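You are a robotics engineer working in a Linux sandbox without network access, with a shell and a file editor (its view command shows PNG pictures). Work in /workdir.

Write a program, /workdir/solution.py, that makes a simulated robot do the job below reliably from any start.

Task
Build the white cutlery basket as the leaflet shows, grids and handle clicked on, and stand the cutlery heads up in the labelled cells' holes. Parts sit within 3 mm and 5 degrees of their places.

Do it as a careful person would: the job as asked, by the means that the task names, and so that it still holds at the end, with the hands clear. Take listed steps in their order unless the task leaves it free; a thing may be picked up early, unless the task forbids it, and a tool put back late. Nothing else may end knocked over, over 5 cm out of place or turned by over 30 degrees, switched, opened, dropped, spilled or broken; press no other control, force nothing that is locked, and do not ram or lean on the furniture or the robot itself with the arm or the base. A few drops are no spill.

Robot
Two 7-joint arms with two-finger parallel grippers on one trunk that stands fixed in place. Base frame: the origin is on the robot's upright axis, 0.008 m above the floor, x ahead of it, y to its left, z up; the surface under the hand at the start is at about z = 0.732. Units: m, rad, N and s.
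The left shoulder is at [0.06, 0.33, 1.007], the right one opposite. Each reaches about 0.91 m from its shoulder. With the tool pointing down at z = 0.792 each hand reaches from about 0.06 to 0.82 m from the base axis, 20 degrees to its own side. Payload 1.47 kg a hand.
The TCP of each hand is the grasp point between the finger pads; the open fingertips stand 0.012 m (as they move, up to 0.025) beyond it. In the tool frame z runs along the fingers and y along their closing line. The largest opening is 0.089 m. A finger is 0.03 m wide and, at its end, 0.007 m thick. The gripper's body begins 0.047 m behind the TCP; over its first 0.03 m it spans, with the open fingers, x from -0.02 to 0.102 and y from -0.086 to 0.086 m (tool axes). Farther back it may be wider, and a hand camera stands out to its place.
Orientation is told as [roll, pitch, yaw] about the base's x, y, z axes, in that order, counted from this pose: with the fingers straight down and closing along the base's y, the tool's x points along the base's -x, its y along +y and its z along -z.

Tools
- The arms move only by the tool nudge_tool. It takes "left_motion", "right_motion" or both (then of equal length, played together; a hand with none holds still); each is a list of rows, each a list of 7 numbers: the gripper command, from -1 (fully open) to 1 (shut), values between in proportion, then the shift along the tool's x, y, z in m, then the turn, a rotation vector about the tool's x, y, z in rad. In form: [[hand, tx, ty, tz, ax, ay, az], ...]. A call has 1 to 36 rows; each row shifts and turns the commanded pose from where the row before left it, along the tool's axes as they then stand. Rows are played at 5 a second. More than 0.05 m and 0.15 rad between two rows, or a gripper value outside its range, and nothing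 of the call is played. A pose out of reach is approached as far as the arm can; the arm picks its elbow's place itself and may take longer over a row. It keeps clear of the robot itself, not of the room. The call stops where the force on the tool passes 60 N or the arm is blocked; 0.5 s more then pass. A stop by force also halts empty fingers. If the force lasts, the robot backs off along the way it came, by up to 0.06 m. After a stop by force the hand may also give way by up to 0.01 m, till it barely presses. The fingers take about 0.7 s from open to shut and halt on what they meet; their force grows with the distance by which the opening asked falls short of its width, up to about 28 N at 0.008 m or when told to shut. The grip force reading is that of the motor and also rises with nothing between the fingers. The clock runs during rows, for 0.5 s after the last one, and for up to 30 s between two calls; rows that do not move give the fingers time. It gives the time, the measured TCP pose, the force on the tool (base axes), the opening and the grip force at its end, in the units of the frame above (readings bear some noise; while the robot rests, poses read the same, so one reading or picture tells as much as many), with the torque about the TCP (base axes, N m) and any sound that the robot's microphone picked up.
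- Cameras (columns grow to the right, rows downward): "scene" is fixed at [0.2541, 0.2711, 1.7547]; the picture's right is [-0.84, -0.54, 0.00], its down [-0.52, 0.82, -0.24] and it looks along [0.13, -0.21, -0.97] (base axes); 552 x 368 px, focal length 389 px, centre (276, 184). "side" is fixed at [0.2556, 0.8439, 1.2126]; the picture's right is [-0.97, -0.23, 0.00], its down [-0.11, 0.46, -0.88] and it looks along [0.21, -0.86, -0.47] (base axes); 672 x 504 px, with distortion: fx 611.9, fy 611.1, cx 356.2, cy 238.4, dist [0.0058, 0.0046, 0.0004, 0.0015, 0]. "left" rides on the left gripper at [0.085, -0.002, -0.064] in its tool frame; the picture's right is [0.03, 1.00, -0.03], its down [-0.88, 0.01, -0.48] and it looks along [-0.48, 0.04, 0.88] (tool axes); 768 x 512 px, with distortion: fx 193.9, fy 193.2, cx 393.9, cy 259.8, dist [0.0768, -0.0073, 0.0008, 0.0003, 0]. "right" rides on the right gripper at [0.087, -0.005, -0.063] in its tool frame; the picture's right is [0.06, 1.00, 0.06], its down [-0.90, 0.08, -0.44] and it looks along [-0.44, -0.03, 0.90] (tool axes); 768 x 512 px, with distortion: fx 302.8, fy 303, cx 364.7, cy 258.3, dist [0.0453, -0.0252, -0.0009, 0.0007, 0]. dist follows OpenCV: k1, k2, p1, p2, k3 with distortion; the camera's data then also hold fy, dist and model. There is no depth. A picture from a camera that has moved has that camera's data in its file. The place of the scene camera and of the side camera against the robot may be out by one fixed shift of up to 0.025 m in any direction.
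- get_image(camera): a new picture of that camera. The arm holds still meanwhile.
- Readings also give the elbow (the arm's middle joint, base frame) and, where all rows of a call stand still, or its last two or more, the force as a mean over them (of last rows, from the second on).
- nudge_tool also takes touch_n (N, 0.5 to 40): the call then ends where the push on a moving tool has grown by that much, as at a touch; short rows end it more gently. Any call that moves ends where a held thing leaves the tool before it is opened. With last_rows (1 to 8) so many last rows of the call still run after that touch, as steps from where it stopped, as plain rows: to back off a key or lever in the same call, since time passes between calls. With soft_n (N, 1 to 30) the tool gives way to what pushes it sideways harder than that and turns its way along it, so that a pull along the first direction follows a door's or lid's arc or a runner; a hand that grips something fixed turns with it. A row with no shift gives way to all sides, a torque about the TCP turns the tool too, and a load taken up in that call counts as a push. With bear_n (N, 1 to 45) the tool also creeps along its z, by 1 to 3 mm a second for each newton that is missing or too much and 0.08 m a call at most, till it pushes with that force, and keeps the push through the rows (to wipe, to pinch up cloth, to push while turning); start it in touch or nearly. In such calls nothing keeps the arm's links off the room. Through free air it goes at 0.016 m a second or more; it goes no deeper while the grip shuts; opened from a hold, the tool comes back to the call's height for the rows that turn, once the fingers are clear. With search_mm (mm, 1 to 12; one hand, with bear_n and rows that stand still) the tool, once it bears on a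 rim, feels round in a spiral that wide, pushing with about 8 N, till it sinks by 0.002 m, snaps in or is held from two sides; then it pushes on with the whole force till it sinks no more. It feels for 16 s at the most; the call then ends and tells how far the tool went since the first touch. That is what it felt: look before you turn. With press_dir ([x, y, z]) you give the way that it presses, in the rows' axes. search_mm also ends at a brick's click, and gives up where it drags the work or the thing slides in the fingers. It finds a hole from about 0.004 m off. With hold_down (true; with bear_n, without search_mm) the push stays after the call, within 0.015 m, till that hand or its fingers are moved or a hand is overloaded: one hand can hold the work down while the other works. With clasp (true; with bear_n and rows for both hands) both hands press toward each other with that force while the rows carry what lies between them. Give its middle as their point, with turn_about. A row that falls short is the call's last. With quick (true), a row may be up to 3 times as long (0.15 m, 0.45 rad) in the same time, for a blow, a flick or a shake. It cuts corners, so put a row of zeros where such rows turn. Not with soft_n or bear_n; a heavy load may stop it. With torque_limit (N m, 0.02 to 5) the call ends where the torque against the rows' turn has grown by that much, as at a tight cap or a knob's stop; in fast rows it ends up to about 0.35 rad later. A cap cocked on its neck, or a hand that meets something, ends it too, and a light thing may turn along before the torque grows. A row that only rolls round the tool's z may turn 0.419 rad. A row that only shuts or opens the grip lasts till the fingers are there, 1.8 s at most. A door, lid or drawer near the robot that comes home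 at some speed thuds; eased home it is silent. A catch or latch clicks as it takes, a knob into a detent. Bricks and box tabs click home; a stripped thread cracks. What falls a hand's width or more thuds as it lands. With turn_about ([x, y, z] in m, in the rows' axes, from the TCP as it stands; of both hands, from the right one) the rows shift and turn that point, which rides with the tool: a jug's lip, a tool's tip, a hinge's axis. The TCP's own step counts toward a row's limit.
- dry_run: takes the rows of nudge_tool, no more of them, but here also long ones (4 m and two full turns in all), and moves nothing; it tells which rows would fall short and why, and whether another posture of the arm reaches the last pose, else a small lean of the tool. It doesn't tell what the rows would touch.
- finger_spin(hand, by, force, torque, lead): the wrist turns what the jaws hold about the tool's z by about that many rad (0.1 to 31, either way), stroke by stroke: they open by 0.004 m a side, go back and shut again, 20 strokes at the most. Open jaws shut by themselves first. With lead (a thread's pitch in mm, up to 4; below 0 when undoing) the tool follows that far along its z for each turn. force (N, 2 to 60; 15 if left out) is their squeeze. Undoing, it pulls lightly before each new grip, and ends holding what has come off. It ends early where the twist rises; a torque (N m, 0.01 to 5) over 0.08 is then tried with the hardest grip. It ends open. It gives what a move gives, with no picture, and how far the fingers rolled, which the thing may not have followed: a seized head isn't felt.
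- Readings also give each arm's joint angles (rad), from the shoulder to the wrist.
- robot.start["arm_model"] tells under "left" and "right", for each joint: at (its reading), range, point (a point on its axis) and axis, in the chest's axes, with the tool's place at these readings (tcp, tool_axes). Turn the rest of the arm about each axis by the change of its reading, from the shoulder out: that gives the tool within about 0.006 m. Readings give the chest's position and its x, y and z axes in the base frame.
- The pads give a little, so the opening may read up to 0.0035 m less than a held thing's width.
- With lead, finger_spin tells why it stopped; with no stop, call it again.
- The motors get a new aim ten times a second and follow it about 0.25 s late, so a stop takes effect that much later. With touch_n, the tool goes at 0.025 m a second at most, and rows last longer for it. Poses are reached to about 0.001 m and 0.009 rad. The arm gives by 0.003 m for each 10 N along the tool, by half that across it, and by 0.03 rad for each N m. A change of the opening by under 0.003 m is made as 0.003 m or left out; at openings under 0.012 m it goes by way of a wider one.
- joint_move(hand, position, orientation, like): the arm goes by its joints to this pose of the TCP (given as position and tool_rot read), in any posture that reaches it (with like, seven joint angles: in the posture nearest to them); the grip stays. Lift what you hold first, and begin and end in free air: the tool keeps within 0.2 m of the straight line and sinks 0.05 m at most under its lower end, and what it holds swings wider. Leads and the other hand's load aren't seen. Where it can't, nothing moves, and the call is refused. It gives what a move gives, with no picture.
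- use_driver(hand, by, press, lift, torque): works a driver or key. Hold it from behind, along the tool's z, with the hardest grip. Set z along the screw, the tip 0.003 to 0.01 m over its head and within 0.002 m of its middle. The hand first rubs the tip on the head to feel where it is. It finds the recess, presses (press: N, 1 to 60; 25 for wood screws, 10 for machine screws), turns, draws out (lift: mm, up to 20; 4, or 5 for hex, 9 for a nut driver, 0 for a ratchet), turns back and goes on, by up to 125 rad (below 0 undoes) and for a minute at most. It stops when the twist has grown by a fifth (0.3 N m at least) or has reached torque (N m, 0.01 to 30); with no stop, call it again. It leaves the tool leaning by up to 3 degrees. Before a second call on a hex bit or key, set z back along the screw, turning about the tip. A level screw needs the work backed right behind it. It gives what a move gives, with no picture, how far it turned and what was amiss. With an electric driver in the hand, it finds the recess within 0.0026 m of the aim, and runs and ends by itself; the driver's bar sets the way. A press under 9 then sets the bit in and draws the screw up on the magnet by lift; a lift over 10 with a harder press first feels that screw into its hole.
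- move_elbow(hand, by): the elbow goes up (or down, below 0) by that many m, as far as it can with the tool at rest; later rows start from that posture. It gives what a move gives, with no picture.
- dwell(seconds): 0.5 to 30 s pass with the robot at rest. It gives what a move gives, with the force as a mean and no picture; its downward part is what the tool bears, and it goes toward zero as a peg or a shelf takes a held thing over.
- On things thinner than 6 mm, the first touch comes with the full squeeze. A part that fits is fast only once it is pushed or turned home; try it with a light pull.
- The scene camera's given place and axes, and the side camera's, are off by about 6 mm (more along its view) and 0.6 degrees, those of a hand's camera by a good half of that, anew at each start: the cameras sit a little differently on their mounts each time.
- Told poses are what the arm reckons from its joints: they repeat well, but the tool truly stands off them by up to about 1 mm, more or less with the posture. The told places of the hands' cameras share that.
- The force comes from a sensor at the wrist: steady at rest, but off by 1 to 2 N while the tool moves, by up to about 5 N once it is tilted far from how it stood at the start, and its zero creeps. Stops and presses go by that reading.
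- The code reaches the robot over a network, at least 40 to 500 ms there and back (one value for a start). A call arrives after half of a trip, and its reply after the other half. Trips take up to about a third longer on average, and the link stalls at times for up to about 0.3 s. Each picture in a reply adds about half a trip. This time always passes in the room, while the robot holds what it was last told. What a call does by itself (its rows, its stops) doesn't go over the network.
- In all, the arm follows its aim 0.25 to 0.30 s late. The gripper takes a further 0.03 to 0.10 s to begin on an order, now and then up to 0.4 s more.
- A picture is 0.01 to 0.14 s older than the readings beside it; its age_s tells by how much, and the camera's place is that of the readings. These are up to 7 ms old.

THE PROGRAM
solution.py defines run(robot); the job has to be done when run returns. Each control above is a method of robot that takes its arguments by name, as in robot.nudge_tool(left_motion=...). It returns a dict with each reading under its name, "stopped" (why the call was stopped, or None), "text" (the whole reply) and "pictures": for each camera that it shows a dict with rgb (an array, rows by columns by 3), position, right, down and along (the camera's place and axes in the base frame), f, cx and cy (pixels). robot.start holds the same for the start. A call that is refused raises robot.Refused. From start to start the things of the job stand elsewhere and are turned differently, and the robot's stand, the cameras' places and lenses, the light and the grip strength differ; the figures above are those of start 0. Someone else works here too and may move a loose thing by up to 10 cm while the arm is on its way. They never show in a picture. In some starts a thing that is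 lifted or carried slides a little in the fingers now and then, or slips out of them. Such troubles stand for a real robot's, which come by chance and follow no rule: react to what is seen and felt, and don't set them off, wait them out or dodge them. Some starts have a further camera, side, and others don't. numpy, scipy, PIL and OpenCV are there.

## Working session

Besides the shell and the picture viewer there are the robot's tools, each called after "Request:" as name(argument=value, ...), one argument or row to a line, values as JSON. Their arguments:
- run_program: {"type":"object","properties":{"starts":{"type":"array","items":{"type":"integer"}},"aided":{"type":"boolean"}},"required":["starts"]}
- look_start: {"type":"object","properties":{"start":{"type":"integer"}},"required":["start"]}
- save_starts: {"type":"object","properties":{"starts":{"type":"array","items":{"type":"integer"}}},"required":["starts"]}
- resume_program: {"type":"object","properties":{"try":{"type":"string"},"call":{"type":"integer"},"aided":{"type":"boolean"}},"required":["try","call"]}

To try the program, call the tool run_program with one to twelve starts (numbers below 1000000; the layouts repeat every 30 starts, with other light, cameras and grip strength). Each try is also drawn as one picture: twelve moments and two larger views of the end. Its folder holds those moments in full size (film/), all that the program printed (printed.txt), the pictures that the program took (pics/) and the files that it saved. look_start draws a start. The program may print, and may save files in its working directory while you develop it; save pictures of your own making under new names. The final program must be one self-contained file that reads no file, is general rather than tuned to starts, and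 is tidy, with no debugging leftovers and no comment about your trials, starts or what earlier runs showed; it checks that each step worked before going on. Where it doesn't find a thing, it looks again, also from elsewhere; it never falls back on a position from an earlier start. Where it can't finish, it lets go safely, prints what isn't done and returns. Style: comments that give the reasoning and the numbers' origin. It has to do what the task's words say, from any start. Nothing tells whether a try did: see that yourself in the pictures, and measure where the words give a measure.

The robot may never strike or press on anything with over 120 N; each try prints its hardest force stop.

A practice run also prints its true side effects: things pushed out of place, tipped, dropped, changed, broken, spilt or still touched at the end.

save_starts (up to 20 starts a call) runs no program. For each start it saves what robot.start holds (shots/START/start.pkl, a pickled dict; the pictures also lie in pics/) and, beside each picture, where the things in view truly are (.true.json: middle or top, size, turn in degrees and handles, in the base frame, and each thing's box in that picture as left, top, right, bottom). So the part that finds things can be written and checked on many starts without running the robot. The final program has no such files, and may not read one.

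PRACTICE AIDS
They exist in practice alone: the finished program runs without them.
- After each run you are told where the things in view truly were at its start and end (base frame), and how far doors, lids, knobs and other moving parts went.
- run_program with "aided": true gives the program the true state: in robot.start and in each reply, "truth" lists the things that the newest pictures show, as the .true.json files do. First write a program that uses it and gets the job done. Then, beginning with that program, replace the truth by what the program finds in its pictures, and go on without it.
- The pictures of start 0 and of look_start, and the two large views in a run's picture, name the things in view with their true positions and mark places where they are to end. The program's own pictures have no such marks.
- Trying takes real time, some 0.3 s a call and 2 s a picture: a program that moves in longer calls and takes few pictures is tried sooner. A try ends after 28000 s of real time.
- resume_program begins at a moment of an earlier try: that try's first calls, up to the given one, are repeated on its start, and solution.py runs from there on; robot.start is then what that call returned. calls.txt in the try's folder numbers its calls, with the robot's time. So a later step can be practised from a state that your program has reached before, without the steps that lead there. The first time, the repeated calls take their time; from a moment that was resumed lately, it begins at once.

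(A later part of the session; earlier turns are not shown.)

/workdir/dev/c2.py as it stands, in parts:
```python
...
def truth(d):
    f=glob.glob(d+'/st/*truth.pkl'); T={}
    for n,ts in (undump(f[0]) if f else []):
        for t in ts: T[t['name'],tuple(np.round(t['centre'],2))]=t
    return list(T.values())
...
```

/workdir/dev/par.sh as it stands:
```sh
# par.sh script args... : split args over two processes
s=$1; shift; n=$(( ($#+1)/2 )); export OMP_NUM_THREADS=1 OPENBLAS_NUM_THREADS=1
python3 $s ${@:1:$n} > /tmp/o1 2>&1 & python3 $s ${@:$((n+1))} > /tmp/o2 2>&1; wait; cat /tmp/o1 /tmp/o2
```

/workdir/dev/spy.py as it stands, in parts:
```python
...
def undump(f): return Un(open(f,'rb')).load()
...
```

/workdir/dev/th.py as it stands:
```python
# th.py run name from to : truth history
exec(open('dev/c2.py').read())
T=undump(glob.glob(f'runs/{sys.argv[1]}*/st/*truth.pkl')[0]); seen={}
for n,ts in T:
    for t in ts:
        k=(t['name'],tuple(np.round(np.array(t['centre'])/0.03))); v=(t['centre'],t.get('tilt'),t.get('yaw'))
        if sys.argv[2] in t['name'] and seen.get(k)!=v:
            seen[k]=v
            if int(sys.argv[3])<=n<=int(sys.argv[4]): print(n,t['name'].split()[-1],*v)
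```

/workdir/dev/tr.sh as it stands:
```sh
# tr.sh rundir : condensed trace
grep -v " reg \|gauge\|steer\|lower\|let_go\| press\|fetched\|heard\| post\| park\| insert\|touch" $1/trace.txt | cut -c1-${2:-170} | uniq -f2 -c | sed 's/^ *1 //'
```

Request:
run_program(
  starts=[301,309,314,320,325,304],
  aided=true,
)

```text
start 301: the program ran to its end; ended at 629 s after 319 calls; force stops 0; side effects: none; picture: runs/038_start301/film.png
truly, at the start (base frame, m): grey divider middle [0.627, 0.205, 0.792], turned -83.0 degrees; grey divider middle [0.632, 0.163, 0.792], turned -83.0 degrees; blue fork middle [0.662, -0.167, 0.771], turned -83.0 degrees; blue fork middle [0.676, -0.272, 0.771], turned -83.0 degrees; red spoon middle [0.679, -0.308, 0.771], turned -83.0 degrees; red spoon middle [0.665, -0.202, 0.771], turned -83.0 degrees; yellow teaspoon middle [0.655, -0.239, 0.771], turned -83.0 degrees; yellow teaspoon middle [0.669, -0.345, 0.771], turned -83.0 degrees; teal grid middle [0.512, 0.038, 0.763], turned 85.0 degrees; teal grid middle [0.468, 0.248, 0.762], turned -173.0 degrees; teal grid middle [0.606, 0.281, 0.763], turned -169.0 degrees; teal handle middle [0.717, 0.25, 0.802], turned 149.0 degrees; white cutlery basket middle [0.698, 0.002, 0.794], turned -83.0 degrees; cutlery basket board middle [0.654, -0.004, 0.759], turned -83.0 degrees
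truly, at the end (base frame, m): grey divider middle [0.697, -0.039, 0.795], turned -83.0 degrees; grey divider middle [0.686, 0.042, 0.795], turned -83.0 degrees; blue fork middle [0.662, -0.167, 0.771], turned -83.0 degrees; blue fork middle [0.676, -0.272, 0.771], turned -83.0 degrees; red spoon middle [0.679, -0.308, 0.771], turned -83.0 degrees; red spoon middle [0.665, -0.202, 0.771], turned -83.0 degrees; yellow teaspoon middle [0.655, -0.239, 0.771], turned -83.0 degrees; yellow teaspoon middle [0.669, -0.345, 0.771], turned -83.0 degrees; teal grid middle [0.691, 0.001, 0.837], turned -83.0 degrees; teal grid middle [0.623, -0.032, 0.763], turned -83.0 degrees; teal grid middle [0.68, 0.083, 0.837], turned 97.0 degrees; teal handle middle [0.717, 0.25, 0.802], turned 149.0 degrees
Trying again: the grid left the left hand.
Trying again: there is no way to take the grid.
Trying again: there is no way to take the grid.
Trying again: there is no way to take the grid.
Trying again: there is no way to take the grid.
Trying again: there is no way to take the grid.
Trying again: there is no way to take the grid.
Not done: there is no way to take the grid; not fitted: grid, handle, fork, fork, spoon, spoon, teaspoon, teaspoon.

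start 309: the program ran to its end; ended at 1383 s after 575 calls; force stops 0; side effects: none; picture: runs/038_start309/film.png
truly, at the start (base frame, m): grey divider middle [0.648, 0.264, 0.794], turned -63.0 degrees; grey divider middle [0.663, 0.242, 0.794], turned -79.0 degrees; blue fork middle [0.718, -0.106, 0.772], turned -79.0 degrees; blue fork middle [0.74, -0.217, 0.772], turned -79.0 degrees; red spoon middle [0.746, -0.254, 0.772], turned -79.0 degrees; red spoon middle [0.724, -0.143, 0.772], turned -79.0 degrees; yellow teaspoon middle [0.716, -0.183, 0.772], turned -79.0 degrees; yellow teaspoon middle [0.73, -0.296, 0.772], turned -79.0 degrees; teal grid middle [0.509, 0.426, 0.762], turned 167.0 degrees; teal grid middle [0.557, 0.081, 0.763], turned 107.0 degrees; teal grid middle [0.661, 0.437, 0.763], turned 152.0 degrees; teal handle middle [0.74, 0.378, 0.805], turned -120.0 degrees; yellow cloth middle [0.52, 0.813, 0.757], its own corners [[0.635, 0.723, 0.743], [0.57, 0.753, 0.743], [0.445, 0.908, 0.743], [0.531, 0.953, 0.743]], 31% lying open
truly, at the end (base frame, m): grey divider middle [0.746, 0.031, 0.798], turned -79.0 degrees; grey divider middle [0.729, 0.117, 0.798], turned 101.0 degrees; blue fork middle [0.717, 0.182, 0.853], turned -79.0 degrees; blue fork middle [0.726, 0.138, 0.853], turned -79.0 degrees; red spoon middle [0.741, 0.054, 0.851], turned -78.0 degrees; red spoon middle [0.733, 0.095, 0.851], turned -78.0 degrees; yellow teaspoon middle [0.759, -0.032, 0.836], turned -76.0 degrees; yellow teaspoon middle [0.75, 0.01, 0.836], turned -88.0 degrees; teal grid middle [0.754, -0.012, 0.841], turned -79.0 degrees; teal grid middle [0.737, 0.074, 0.841], turned 101.0 degrees; teal grid middle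 [0.72, 0.16, 0.841], turned 101.0 degrees; teal handle middle [0.771, 0.081, 0.854], turned 101.0 degrees
Trying again: the grid is no longer where it was.
Not done: a teaspoon stands askew in its hole; a teaspoon stands askew in its hole.

start 314: the program ran to its end; ended at 1132 s after 598 calls; force stops 0; side effects: none; picture: runs/038_start314/film.png
truly, at the start (base frame, m): grey divider middle [0.609, 0.168, 0.799], turned -80.0 degrees; grey divider middle [0.617, 0.126, 0.799], turned -80.0 degrees; blue fork middle [0.662, -0.21, 0.778], turned -80.0 degrees; blue fork middle [0.681, -0.317, 0.778], turned -80.0 degrees; red spoon middle [0.685, -0.352, 0.778], turned -80.0 degrees; red spoon middle [0.666, -0.246, 0.778], turned -80.0 degrees; yellow teaspoon middle [0.658, -0.284, 0.778], turned -80.0 degrees; yellow teaspoon middle [0.677, -0.39, 0.778], turned -80.0 degrees; teal grid middle [0.503, 0.01, 0.77], turned -91.0 degrees; teal grid middle [0.444, 0.267, 0.77], turned -26.0 degrees; teal grid middle [0.598, 0.283, 0.77], turned 6.0 degrees; teal handle middle [0.716, 0.218, 0.81], turned -71.0 degrees; white cutlery basket middle [0.691, -0.036, 0.801], turned -80.0 degrees; cutlery basket board middle [0.646, -0.044, 0.766], turned -80.0 degrees
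truly, at the end (base frame, m): grey divider middle [0.69, -0.079, 0.803], turned -80.0 degrees; grey divider middle [0.677, 0.004, 0.803], turned 100.0 degrees; blue fork middle [0.666, 0.065, 0.857], turned -80.0 degrees; blue fork middle [0.671, 0.026, 0.857], turned -80.0 degrees; red spoon middle [0.679, -0.018, 0.855], turned -80.0 degrees; red spoon middle [0.689, -0.057, 0.854], turned -84.0 degrees; yellow teaspoon middle [0.7, -0.139, 0.84], turned -80.0 degrees; yellow teaspoon middle [0.694, -0.1, 0.84], turned -80.0 degrees; teal grid middle [0.684, -0.038, 0.845], turned -80.0 degrees; teal grid middle [0.698, -0.12, 0.845], turned 100.0 degrees; teal grid middle [0.669, 0.045, 0.845], turned -80.0 degrees; teal handle middle [0.716, -0.032, 0.857], turned -80.0 degrees
The basket is built and the cutlery stands in it.

start 320: the program ran to its end; ended at 1144 s after 592 calls; force stops 0; side effects: none; picture: runs/038_start320/film.png
truly, at the start (base frame, m): grey divider middle [0.599, 0.248, 0.798], turned -84.0 degrees; grey divider middle [0.604, 0.204, 0.798], turned -84.0 degrees; blue fork middle [0.63, -0.146, 0.776], turned -84.0 degrees; blue fork middle [0.642, -0.258, 0.776], turned -84.0 degrees; red spoon middle [0.644, -0.295, 0.776], turned -84.0 degrees; red spoon middle [0.632, -0.184, 0.776], turned -84.0 degrees; yellow teaspoon middle [0.621, -0.223, 0.776], turned -84.0 degrees; yellow teaspoon middle [0.633, -0.334, 0.776], turned -84.0 degrees; teal grid middle [0.445, 0.387, 0.768], turned 26.0 degrees; teal grid middle [0.469, 0.217, 0.768], turned 37.0 degrees; teal grid middle [0.605, 0.313, 0.768], turned -74.0 degrees; teal handle middle [0.691, 0.317, 0.809], turned -21.0 degrees; white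 cutlery basket middle [0.67, 0.032, 0.801], turned -84.0 degrees; cutlery basket board middle [0.624, 0.027, 0.764], turned -84.0 degrees
truly, at the end (base frame, m): grey divider middle [0.668, -0.012, 0.802], turned -84.0 degrees; grey divider middle [0.659, 0.075, 0.802], turned 97.0 degrees; blue fork middle [0.656, 0.098, 0.858], turned -84.0 degrees; blue fork middle [0.652, 0.141, 0.858], turned -84.0 degrees; red spoon middle [0.662, 0.052, 0.856], turned -84.0 degrees; red spoon middle [0.666, 0.011, 0.856], turned -84.0 degrees; yellow teaspoon middle [0.674, -0.076, 0.84], turned -84.0 degrees; yellow teaspoon middle [0.67, -0.035, 0.84], turned -84.0 degrees; teal grid middle [0.663, 0.032, 0.845], turned -84.0 degrees; teal grid middle [0.654, 0.118, 0.845], turned 96.0 degrees; teal grid middle [0.673, -0.055, 0.845], turned 97.0 degrees; teal handle middle [0.697, 0.035, 0.858], turned -83.0 degrees
The basket is built and the cutlery stands in it.

start 325: the program ran to its end; ended at 1089 s after 536 calls; force stops 0; side effects: none; picture: runs/038_start325/film.png
truly, at the start (base frame, m): grey divider middle [0.692, 0.262, 0.792], turned -96.0 degrees; grey divider middle [0.688, 0.218, 0.792], turned -96.0 degrees; blue fork middle [0.635, -0.128, 0.771], turned -96.0 degrees; blue fork middle [0.623, -0.239, 0.771], turned -96.0 degrees; red spoon middle [0.617, -0.276, 0.771], turned -96.0 degrees; red spoon middle [0.629, -0.165, 0.771], turned -96.0 degrees; yellow teaspoon middle [0.61, -0.2, 0.771], turned -96.0 degrees; yellow teaspoon middle [0.598, -0.311, 0.771], turned -96.0 degrees; teal grid middle [0.615, 0.379, 0.762], turned 60.0 degrees; teal grid middle [0.541, 0.256, 0.762], turned 141.0 degrees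; teal grid middle [0.729, 0.331, 0.762], turned -102.0 degrees; teal handle middle [0.781, 0.301, 0.804], turned 73.0 degrees; white cutlery basket middle [0.714, 0.036, 0.795], turned -96.0 degrees; cutlery basket board middle [0.668, 0.041, 0.758], turned -96.0 degrees
truly, at the end (base frame, m): grey divider middle [0.702, -0.006, 0.796], turned -96.0 degrees; grey divider middle [0.712, 0.08, 0.796], turned -96.0 degrees; blue fork middle [0.719, 0.143, 0.852], turned -97.0 degrees; blue fork middle [0.715, 0.102, 0.852], turned -96.0 degrees; red spoon middle [0.705, 0.016, 0.85], turned -96.0 degrees; red spoon middle [0.709, 0.058, 0.85], turned -96.0 degrees; yellow teaspoon middle [0.7, -0.028, 0.835], turned -97.0 degrees; yellow teaspoon middle [0.694, -0.069, 0.835], turned -97.0 degrees; teal grid middle [0.717, 0.123, 0.84], turned -96.0 degrees; teal grid middle [0.707, 0.037, 0.84], turned 84.0 degrees; teal grid middle [0.697, -0.049, 0.84], turned 84.0 degrees; teal handle middle [0.74, 0.033, 0.852], turned 84.0 degrees
The basket is built and the cutlery stands in it.

start 304: the program ran to its end; ended at 1148 s after 616 calls; force stops 0; side effects: none; picture: runs/038_start304/film.png
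truly, at the start (base frame, m): grey divider middle [0.624, 0.245, 0.786], turned -79.0 degrees; grey divider middle [0.632, 0.203, 0.786], turned -79.0 degrees; blue fork middle [0.685, -0.133, 0.765], turned -79.0 degrees; blue fork middle [0.706, -0.24, 0.765], turned -79.0 degrees; red spoon middle [0.711, -0.276, 0.765], turned -79.0 degrees; red spoon middle [0.69, -0.169, 0.765], turned -79.0 degrees; yellow teaspoon middle [0.683, -0.208, 0.765], turned -79.0 degrees; yellow teaspoon middle [0.704, -0.315, 0.765], turned -79.0 degrees; teal grid middle [0.531, 0.24, 0.757], turned 124.0 degrees; teal grid middle [0.517, 0.03, 0.757], turned 67.0 degrees; teal grid middle [0.622, 0.346, 0.757], turned -73.0 degrees; teal handle middle [0.69, 0.311, 0.797], turned -69.0 degrees; white cutlery basket middle [0.71, 0.042, 0.789], turned -79.0 degrees; cutlery basket board middle [0.666, 0.033, 0.753], turned -79.0 degrees
truly, at the end (base frame, m): grey divider middle [0.711, -0.001, 0.79], turned -79.0 degrees; grey divider middle [0.695, 0.082, 0.79], turned -79.0 degrees; blue fork middle [0.692, 0.103, 0.844], turned -79.0 degrees; blue fork middle [0.684, 0.144, 0.844], turned -79.0 degrees; red spoon middle [0.708, 0.019, 0.842], turned -79.0 degrees; red spoon middle [0.699, 0.062, 0.842], turned -79.0 degrees; yellow teaspoon middle [0.724, -0.063, 0.827], turned -79.0 degrees; yellow teaspoon middle [0.716, -0.023, 0.827], turned -79.0 degrees; teal grid middle [0.72, -0.043, 0.832], turned -79.0 degrees; teal grid middle [0.687, 0.123, 0.832], turned -79.0 degrees; teal grid middle [0.704, 0.04, 0.832], turned -79.0 degrees; teal handle middle [0.736, 0.047, 0.844], turned -79.0 degrees
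Trying again: the grid left the left hand.
Trying again: the grid left the left hand.
The basket is built and the cutlery stands in it.
```

```bash
cd /workdir && bash dev/tr.sh runs/038_start301 170 | grep -B3 -A6 "left the left" | cut -c1-170 | head -20; ls runs/038_start301/st | grep search | tail -2; bash dev/tr.sh runs/038_start309 150 | grep -A60 "PLAN teaspoon" | cut -c1-150 | head -50
```

```text
142 287s PLAN grid left cost 0.31 at [-172.5   58.7   -0.5] tilt0 yaw175 open 78.26 to [ 0.   0.  73.1] tilt0 yaw7 h 0.0 cpu 0.39
180 358s locate grid [ 0.  -0.3  0. ] [-0.5  0.1  0. ] 92:151/87:131 ('true', 0, 0) cpu 0.27
180 358s PLAN grid left cost 0.63 at [-187.3  273.    -1.1] tilt16 yaw-83 open 78.26 to [  0.  -82.3  73.1] tilt0 yaw7 h 0.0 cpu 0.86
196 388s TROUBLE the grid left the left hand teal 91:174/96:180; teal 91:174/96:180/96:179;
215 418s search 4 {'grid': 1} -> 12 cpu 1.92
215 418s PLAN none 1 cpu 0.93
215 418s PLAN none 1 cpu 0.92
215 418s PLAN none 1 cpu 0.9
215 418s PLAN none 1 cpu 0.94
215 418s PLAN none 1 cpu 0.91
297_search.pkl
313_search.pkl
482 1115s PLAN teaspoon right cost 4.06 at [-158.5 -360.7   18.3] tilt90 yaw-169 open 17.61 to [  0.  -66.2   3.8] tilt0 yaw-169 h 7.0 cpu 20.88
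512 1212s locate teaspoon [-0.   0.2 -0.6] [-0.3 -1.6 -7.4] 71:31/84:52 ('true', 0, -9) cpu 2.59
512 1212s  finish none cpu 2.1
512 1212s TROUBLE no hand can get at the teaspoon in its place yellow 38:27/44:50; yellow 35:28/44:46;
514 1212s locate teaspoon [ 0.5  0.2 -0.5] [-0.4 -2.3 -8.3] 72:31/86:52 ('true', 0, -9) cpu 2.57
514 1212s  finish none cpu 2.02
514 1212s TROUBLE no hand can get at the teaspoon in its place yellow 38:27/43:50; yellow 38:27/42:45;
516 1212s locate teaspoon [-0.5  0.2 -0.8] [-0.4 -1.  -7.5] 69:31/84:52 ('true', 0, -9) cpu 2.55
516 1212s  finish none cpu 2.0
516 1212s TROUBLE no hand can get at the teaspoon in its place yellow 42:27/43:49; yellow 33:28/43:46;
518 1212s locate teaspoon [ 0.   0.2 -0.6] [-0.3 -1.7 -7.3] 70:31/84:52 ('true', 0, -9) cpu 2.51
518 1212s  finish none cpu 1.98
518 1212s TROUBLE no hand can get at the teaspoon in its place yellow 37:27/42:49; yellow 39:27/43:45;
520 1212s locate teaspoon [ 0.2  0.2 -0.6] [-0.4 -1.8 -7.2] 69:31/84:52 ('true', 0, -9) cpu 2.55
520 1212s  finish none cpu 2.01
520 1212s TROUBLE no hand can get at the teaspoon in its place yellow 36:27/43:49; yellow 41:28/42:46;
522 1212s locate teaspoon [ 0.   0.2 -0.7] [-0.4 -1.6 -6.7] 67:31/86:52 ('true', 0, -9) cpu 2.39
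522 1212s  finish none cpu 1.9
522 1212s TROUBLE no hand can get at the teaspoon in its place yellow 38:27/48:49; yellow 36:28/46:46;
524 1212s locate teaspoon [ 0.   0.2 -0.7] [-0.4 -1.6 -6.7] 71:31/88:52 ('true', 0, -9) cpu 2.36
524 1212s  finish none cpu 1.74
524 1212s PLAN teaspoon right cost 4.18 at [-150.7 -248.2   17.7] tilt90 yaw-169 open 17.61 to [   0.  -108.9    3.8] tilt0 yaw-169 h 7.0 cpu 9.95
553 1330s locate teaspoon [ 0.6  0.2 -0.9] [5.  1.4 3. ] 72:30/81:52 ('true', 5, 3) cpu 2.13
553 1330s  finish none cpu 1.59
553 1330s TROUBLE no hand can get at the teaspoon in its place yellow 44:30/37:49; yellow 34:31/27:45;
555 1330s locate teaspoon [ 0.7  0.2 -0.9] [5.  1.4 2.9] 71:30/84:52 ('true', 5, 3) cpu 2.16
555 1330s  finish none cpu 1.58
555 1330s TROUBLE no hand can get at the teaspoon in its place yellow 48:30/39:50; yellow 43:28/24:44;
557 1330s locate teaspoon [ 0.7  0.2 -0.9] [5.  1.4 3. ] 71:30/85:52 ('true', 5, 3) cpu 2.18
557 1330s  finish none cpu 1.53
557 1330s TROUBLE no hand can get at the teaspoon in its place yellow 48:30/34:51; yellow 32:29/33:45;
559 1330s locate teaspoon [ 0.6  0.2 -0.9] [5.  1.5 2.8] 74:30/81:52 ('true', 5, 3) cpu 2.14
559 1330s  finish none cpu 1.61
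559 1330s TROUBLE no hand can get at the teaspoon in its place yellow 38:30/30:48; yellow 40:28/29:45;
561 1330s locate teaspoon [ 0.3  0.4 -1. ] [5.3 2.  3.1] 71:30/82:52 ('true', 5, 3) cpu 2.12
561 1330s  finish none cpu 1.56
561 1330s TROUBLE no hand can get at the teaspoon in its place yellow 48:30/32:51; yellow 38:28/33:44;
563 1330s locate teaspoon [ 0.6  0.2 -0.9] [5.  1.6 2.5] 70:30/81:52 ('true', 5, 3) cpu 2.11
563 1330s  finish none cpu 1.57
563 1330s TROUBLE no hand can get at the teaspoon in its place yellow 38:30/30:50; yellow 38:29/31:45;
565 1330s locate teaspoon [ 0.7  0.2 -1. ] [5.1 1.5 3.2] 73:30/84:52 ('true', 5, 3) cpu 2.31
574 1383s end 202.85
```

```bash
cd /workdir && bash dev/tr.sh runs/038_start314 150 | grep -A30 "PLAN spoon" | cut -c1-150 | tail -22; python3 dev/th.py 038_start314 'red spoon' 440 600 | tail -30 | cut -c1-120
```

```text
419 774s  finish left 1.14 43.81 cpu 0.83
431 803s square True [5.1]
433 803s locate spoon [-0.3 -0.1 -0.1] [-0.1 -0.8  0.4] 89:56/82:42 ('true', 0, 0) cpu 2.61
433 803s  finish right 1.35 43.81 cpu 1.25
433 803s PLAN spoon right cost 0.0 at [-143.5 -203.5   16. ] tilt89 yaw-170 open 27.15 to [ -0.  -20.5   3.7] tilt0 yaw-170 h 43.0 cpu 2.57
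467 878s locate spoon [0.3 0.1 0.4] [-0.1 -1.   3.7] 78:54/83:43 ('true', 0, 5) cpu 2.54
467 878s  finish right 1.35 43.81 cpu 1.23
485 914s square True [5.1]
487 914s locate spoon [-0.6  0.2 -0. ] [ 0.2 -0.8 -0.3] 76:54/88:65 ('true', 0, 0) cpu 2.56
487 914s  finish right 0.49 43.81 cpu 0.9
487 914s PLAN teaspoon right cost 0.0 at [-147.8 -347.    16.4] tilt90 yaw-170 open 39.15 to [  0.  -63.6   3.7] tilt0 yaw-170 h 39.0 cpu 4.03
521 981s locate teaspoon [-0.3  0.5 -1. ] [ 0.1 -0.1  5.8] 74:33/89:50 ('true', 0, 7) cpu 2.43
521 981s  finish right 0.49 43.81 cpu 0.88
538 1016s square True [5.1]
540 1016s locate teaspoon [-0.3  0.4 -0.6] [-0.6 -2.3 -0. ] 78:33/82:40 ('true', 0, 0) cpu 2.56
540 1016s  finish right 0.21 43.81 cpu 1.09
540 1016s PLAN teaspoon right cost 0.2 at [-143.6 -238.5   16.9] tilt90 yaw-170 open 27.15 to [   0.  -104.6    3.7] tilt0 yaw-170 h 43.0 cpu 4.62
573 1084s locate teaspoon [ 0.2  0.1 -0.8] [ 0.5 -9.9 13.2] 71:23/62:33 ('true', 9, 0) cpu 2.43
573 1084s  finish right 0.21 43.81 cpu 1.07
589 1118s square True [5.1]
591 1118s locate teaspoon [-0.5  1.  -0.6] [ 0.4 -2.4  1.4] 70:24/81:40 ('true', 1, 0) cpu 2.45
597 1132s end 135.21
450 spoon [0.667, -0.246, 0.802] 90 -80.0
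451 spoon [0.667, -0.246, 0.926] 90 -80.0
452 spoon [0.621, -0.367, 0.982] 128 59.0
454 spoon [0.587, -0.108, 1.119] 0 -84.0
455 spoon [0.587, -0.108, 1.12] 0 -84.0
456 spoon [0.677, -0.063, 0.972] 0 -83.0
457 spoon [0.687, -0.057, 0.956] 0 -83.0
460 spoon [0.688, -0.058, 0.947] 0 -83.0
461 spoon [0.688, -0.058, 0.926] 0 -83.0
462 spoon [0.688, -0.058, 0.897] 0 -83.0
464 spoon [0.688, -0.057, 0.855] 0 -75.0
478 spoon [0.687, -0.058, 0.855] 1 -80.0
479 spoon [0.686, -0.058, 0.855] 0 -80.0
480 spoon [0.687, -0.058, 0.855] 0 -80.0
518 spoon [0.681, -0.018, 0.855] 0 -80.0
582 spoon [0.679, -0.018, 0.855] 5 -80.0
582 spoon [0.689, -0.057, 0.854] 7 -84.0
```

```bash
cd /workdir && (K=1 NT=6 timeout 560 bash dev/par.sh dev/t47.py 1 3 7 13 20 22) 2>&1 | cut -c1-250
```

```text
1 0.69 FAIL[-137  118] r1 yaw-150 lay4 no grid can be taken t FAIL[-95 -19] r2 yaw-20 lay4 no grid can be taken t FAIL[-122   22] r2 yaw-135 lay4 no grid can be taken t FAIL[-115  281] r2 yaw-38 lay4 no grid can be taken t FAIL[78  4] r0 yaw81 lay0  
3 0.47 ok1 ok0 ok0 ok1 ok1 ok1
7 0.55 FAIL[-103  249] r3 yaw-81 lay1 no free way for the le ok1 ok1 FAIL[58 42] r3 yaw-60 lay0  FAIL[-125  274] r3 yaw-81 lay1 no free way for the le ok1
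13 0.66 ok1 ok1 ok1 ok1 ok1 ok1
20 0.66 FAIL[ 85 126] r3 yaw110 lay0 no free way for the le ok1 ok1 ok1 ok1 ok1
22 0.49 ok1 ok1 ok1 FAIL[  75 -164] r1 yaw68 lay0  ok1 ok1
```

```bash
cd /workdir && sed -n '574,590p' runs/038_start314/calls.txt | cut -c1-160; grep -E "^(57[3-9]|58[0-9]) " runs/038_start314/trace.txt | cut -c1-170; python3 dev/th.py 038_start314 'yellow teaspoon' 560 600 | cut -c1-100; cat dev/th.py
```

```text
574 1090.3 s nudge_tool
575 1092.6 s joint_move
576 1093.7 s dwell
577 1096.8 s joint_move
578 1097.9 s dwell
579 1100.4 s nudge_tool
580 1102.0 s nudge_tool
581 1105.2 s nudge_tool
582 1107.0 s nudge_tool
583 1108.2 s nudge_tool
584 1110.0 s nudge_tool
585 1112.2 s nudge_tool
586 1114.4 s joint_move
587 1115.5 s dwell
588 1117.4 s joint_move
589 1118.4 s dwell
590 1118.5 s get_image
573 1084s  reg 78:295/91:116 [-0.4   0.21  0.21] [-0.1  0.1 -0.1] [ 0.  -0.1 -0.1]
573 1084s locate teaspoon [ 0.2  0.1 -0.8] [ 0.5 -9.9 13.2] 71:23/62:33 ('true', 9, 0) cpu 2.43
573 1084s  finish right 0.21 43.81 cpu 1.07
589 1118s square True [5.1]
560 teaspoon [0.592, -0.172, 1.103] 0 -84.0
561 teaspoon [0.592, -0.172, 1.104] 0 -84.0
562 teaspoon [0.691, -0.144, 0.956] 0 -85.0
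563 teaspoon [0.702, -0.141, 0.94] 0 -85.0
566 teaspoon [0.702, -0.141, 0.932] 0 -85.0
567 teaspoon [0.702, -0.141, 0.911] 0 -84.0
568 teaspoon [0.702, -0.141, 0.883] 0 -85.0
570 teaspoon [0.702, -0.141, 0.845] 1 -86.0
571 teaspoon [0.702, -0.14, 0.839] 9 -80.0
582 teaspoon [0.7, -0.14, 0.84] 2 -80.0
582 teaspoon [0.694, -0.1, 0.84] 0 -80.0
584 teaspoon [0.7, -0.139, 0.84] 1 -80.0
# th.py run name from to : truth history
exec(open('dev/c2.py').read())
T=undump(glob.glob(f'runs/{sys.argv[1]}*/st/*truth.pkl')[0]); seen={}
for n,ts in T:
    for t in ts:
        k=(t['name'],tuple(np.round(np.array(t['centre'])/0.03))); v=(t['centre'],t.get('tilt'),t.get('yaw'))
        if sys.argv[2] in t['name'] and seen.get(k)!=v:
            seen[k]=v
            if int(sys.argv[3])<=n<=int(sys.argv[4]): print(n,t['name'].split()[-1],*v)
```

```bash
cd /workdir && python3 - <<'E'
exec(open('dev/c2.py').read())
T=undump(glob.glob('runs/038_start314/st/*truth.pkl')[0])
print([(n,[(round(t['centre'][1]*1000),t.get('tilt')) for t in ts if t['name']=='red spoon']) for n,ts in T if n>515 and any(t['name']=='red spoon' for t in ts)][-40:])
E
cat dev/spy.py | head -60; ls runs/038_start314/st | tail
```

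```text
[(558, [(-18, 0), (-58, 0)]), (559, [(-18, 0), (-58, 0)]), (560, [(-18, 0), (-58, 0)]), (561, [(-18, 0), (-58, 0)]), (562, [(-18, 0), (-58, 0)]), (563, [(-18, 0), (-58, 0)]), (564, [(-18, 0), (-58, 0)]), (565, [(-18, 0), (-58, 0)]), (566, [(-18, 0), (-58, 0)]), (567, [(-18, 0), (-58, 0)]), (568, [(-18, 0), (-58, 0)]), (569, [(-18, 0), (-58, 0)]), (570, [(-18, 0), (-58, 0)]), (571, [(-18, 0), (-58, 0)]), (572, [(-18, 0), (-58, 0)]), (573, [(-18, 0), (-58, 0)]), (574, [(-18, 0), (-58, 0)]), (575, [(-18, 0), (-58, 0)]), (576, [(-18, 0), (-58, 0)]), (577, [(-18, 0), (-58, 0)]), (578, [(-18, 0), (-58, 0)]), (579, [(-18, 0), (-58, 0)]), (580, [(-18, 0), (-58, 0)]), (581, [(-18, 0), (-58, 0)]), (582, [(-18, 5), (-57, 7)]), (583, [(-18, 5), (-57, 7)]), (584, [(-18, 5), (-57, 7)]), (585, [(-18, 5), (-57, 7)]), (586, [(-18, 5), (-57, 7)]), (587, [(-18, 5), (-57, 7)]), (588, [(-18, 5), (-57, 7)]), (589, [(-18, 5), (-57, 7)]), (590, [(-18, 5), (-57, 7)]), (591, [(-18, 5), (-57, 7)]), (592, [(-18, 5), (-57, 7)]), (593, [(-18, 5), (-57, 7)]), (594, [(-18, 5), (-57, 7)]), (595, [(-18, 5), (-57, 7)]), (596, [(-18, 5), (-57, 7)]), (597, [(-18, 5), (-57, 7)])]


import pickle,time,os,sys,io,traceback
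np.set_printoptions(suppress=True,precision=2,linewidth=200)
class Spy:
    def __init__(s,r): s.r=r; s.start=r.start; s.Refused=r.Refused; s.n=0; s.f=open('trace.txt','w'); s.clock=0; s.truth=None; s.truths=[]
    def __getattr__(s,name):
        if name.startswith('__'): raise AttributeError(name)
        def call(**k):
            s.n+=1
            try: o=getattr(s.r,name)(**k)
            except s.r.Refused as e: s.n-=1; P('REFUSED',name,k.get('hand'),str(e)[:150].replace('it found no way there; nothing moved',''),np.array(k.get('like',0)),np.array(k.get('position',0))); raise
            s.clock=o.get('clock',s.clock); s.truth=o.get('truth') or s.truth
            if o.get('truth'): s.truths.append((s.n,o['truth']))
            ex={a:str(v)[:220] for a,v in o.items() if not a.startswith(('left','right','chest','stopped in')) and a not in('text','pictures','truth','stops so far','clock','arm_model') and v and 'as was asked' not in str(v)}
            if ex: P('!!',name,ex)
            if name=='joint_move':
                d=abs(np.array(o[k['hand']+'_joint angles'])-k['like']).max()
                if d>0.3: P('!! posture differs',np.array(k['like']),o[k['hand']+'_joint angles'])
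            s.last=o
            return o
        return call
def P(*a): print(SPY.n,'%.0fs'%SPY.clock,*[round(float(v),2) if isinstance(v,(float,np.floating)) else v for v in a],file=SPY.f,flush=True)
class Pk(pickle.Pickler):
    def persistent_id(s,o):
        if isinstance(o,Spy): return 'SPY'
        if isinstance(o,type) and globals().get(o.__name__) is o and o.__name__!='Rotation': return o.__name__
        if isinstance(o,np.ndarray) and o.ndim==3 and id(o) in PICS: return PICS[id(o)][0]
class Un(pickle.Unpickler):
    def persistent_load(s,p):
        if not p.endswith('.png'): return globals().get(p)
        a=cv2.imread(p)[...,::-1].astype(np.float32); PICS[id(a)]=(p,None); return a
PICS={}; GAPS=[]
def dump(name,o):
    os.makedirs('st',exist_ok=True); Pk(open('st/%03d_%s.pkl'%(SPY.n,name),'wb')).dump(o)
def undump(f): return Un(open(f,'rb')).load()
def wrapm(cls,name,before=None,after=None):
    f=getattr(cls,name) if cls else globals()[name]
    def g(*a,**k):
        if before: before(*a,**k)
        t=time.process_time(); r=f(*a,**k)
        if after: after(r,time.process_time()-t,*a,**k)
        return r
    setattr(cls,name,g) if cls else globals().__setitem__(name,g)
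def _pic(v,t,rig,arm):
    os.makedirs('im',exist_ok=True); v.n=SPY.n; v.hand=arm.name; f=os.path.abspath('im/%03d_%s.png'%(SPY.n,arm.name)); cv2.imwrite(f,v.rgb[...,::-1].astype('u1'),[cv2.IMWRITE_PNG_COMPRESSION,1]); PICS[id(v.rgb)]=(f,None)
def where(S,T): return '%s tilt%.0f yaw%.0f'%((apply(inv(S.basket),T[:3,3])*1000).round(1),np.degrees(np.arccos(np.clip(T[2,2],-1,1))),np.degrees(np.arctan2(-T[0,1],T[1,1])))
def hooks():
    wrapm(Rig,'picture',after=_pic)
    wrapm(None,'calibrate',lambda *a:dump('calib',a),lambda r,t,c,f,g:P('calib',len(c),len(f),r[0][:3,3]*1000,'k %.4f'%r[1],r[2],'cpu',t))
def pq(cn): return '/'.join('%d:%d'%(100*share(c),c[1]) for c in np.reshape(cn,(-1,2)) if c[1])
def hooks2():
    C=[]
    def fp(r,t,shape,T,*a): C.append((shape,T,r))
    wrapm(None,'fit_pose',after=fp)
    wrapm(None,'plan_transfer',after=lambda p,t,rig,parts,*a:P('PLAN',*((p.pick.part.kind.name,p.arm.name,'cost',p.grip.cost,'at',where(rig.scene,p.pick.part.T),'open',p.pick.opening*1000,'to',where(rig.scene,rig.scene.basket@p.put.goal.place),'h',p.put.height*1000) if p else ('none',len(parts))),'cpu',t))
    def st(s):
        a=s.arm; D=inv(s.goal)@s.part.T; return '%s r%s F%s gap%.1f'%((D[:3,3]*1000).round(2),np.degrees(rotvec(D)).round(1),a.force.round(1),a.gap*1000)
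    def g1(r,t,s):
        D=s.arm.held@s.grip.T; P('gauge',st(s),'slid',(D[:3,3]*1000).round(1),np.degrees(rotvec(D)).round(1),pq(max(C,key=lambda c:share(c[2][1]))[2][1]),len(C),'cpu',t)
487_job.pkl
487_reg.pkl
513_reg.pkl
521_reg.pkl
540_job.pkl
540_reg.pkl
565_reg.pkl
573_reg.pkl
591_reg.pkl
597_truth.pkl
```

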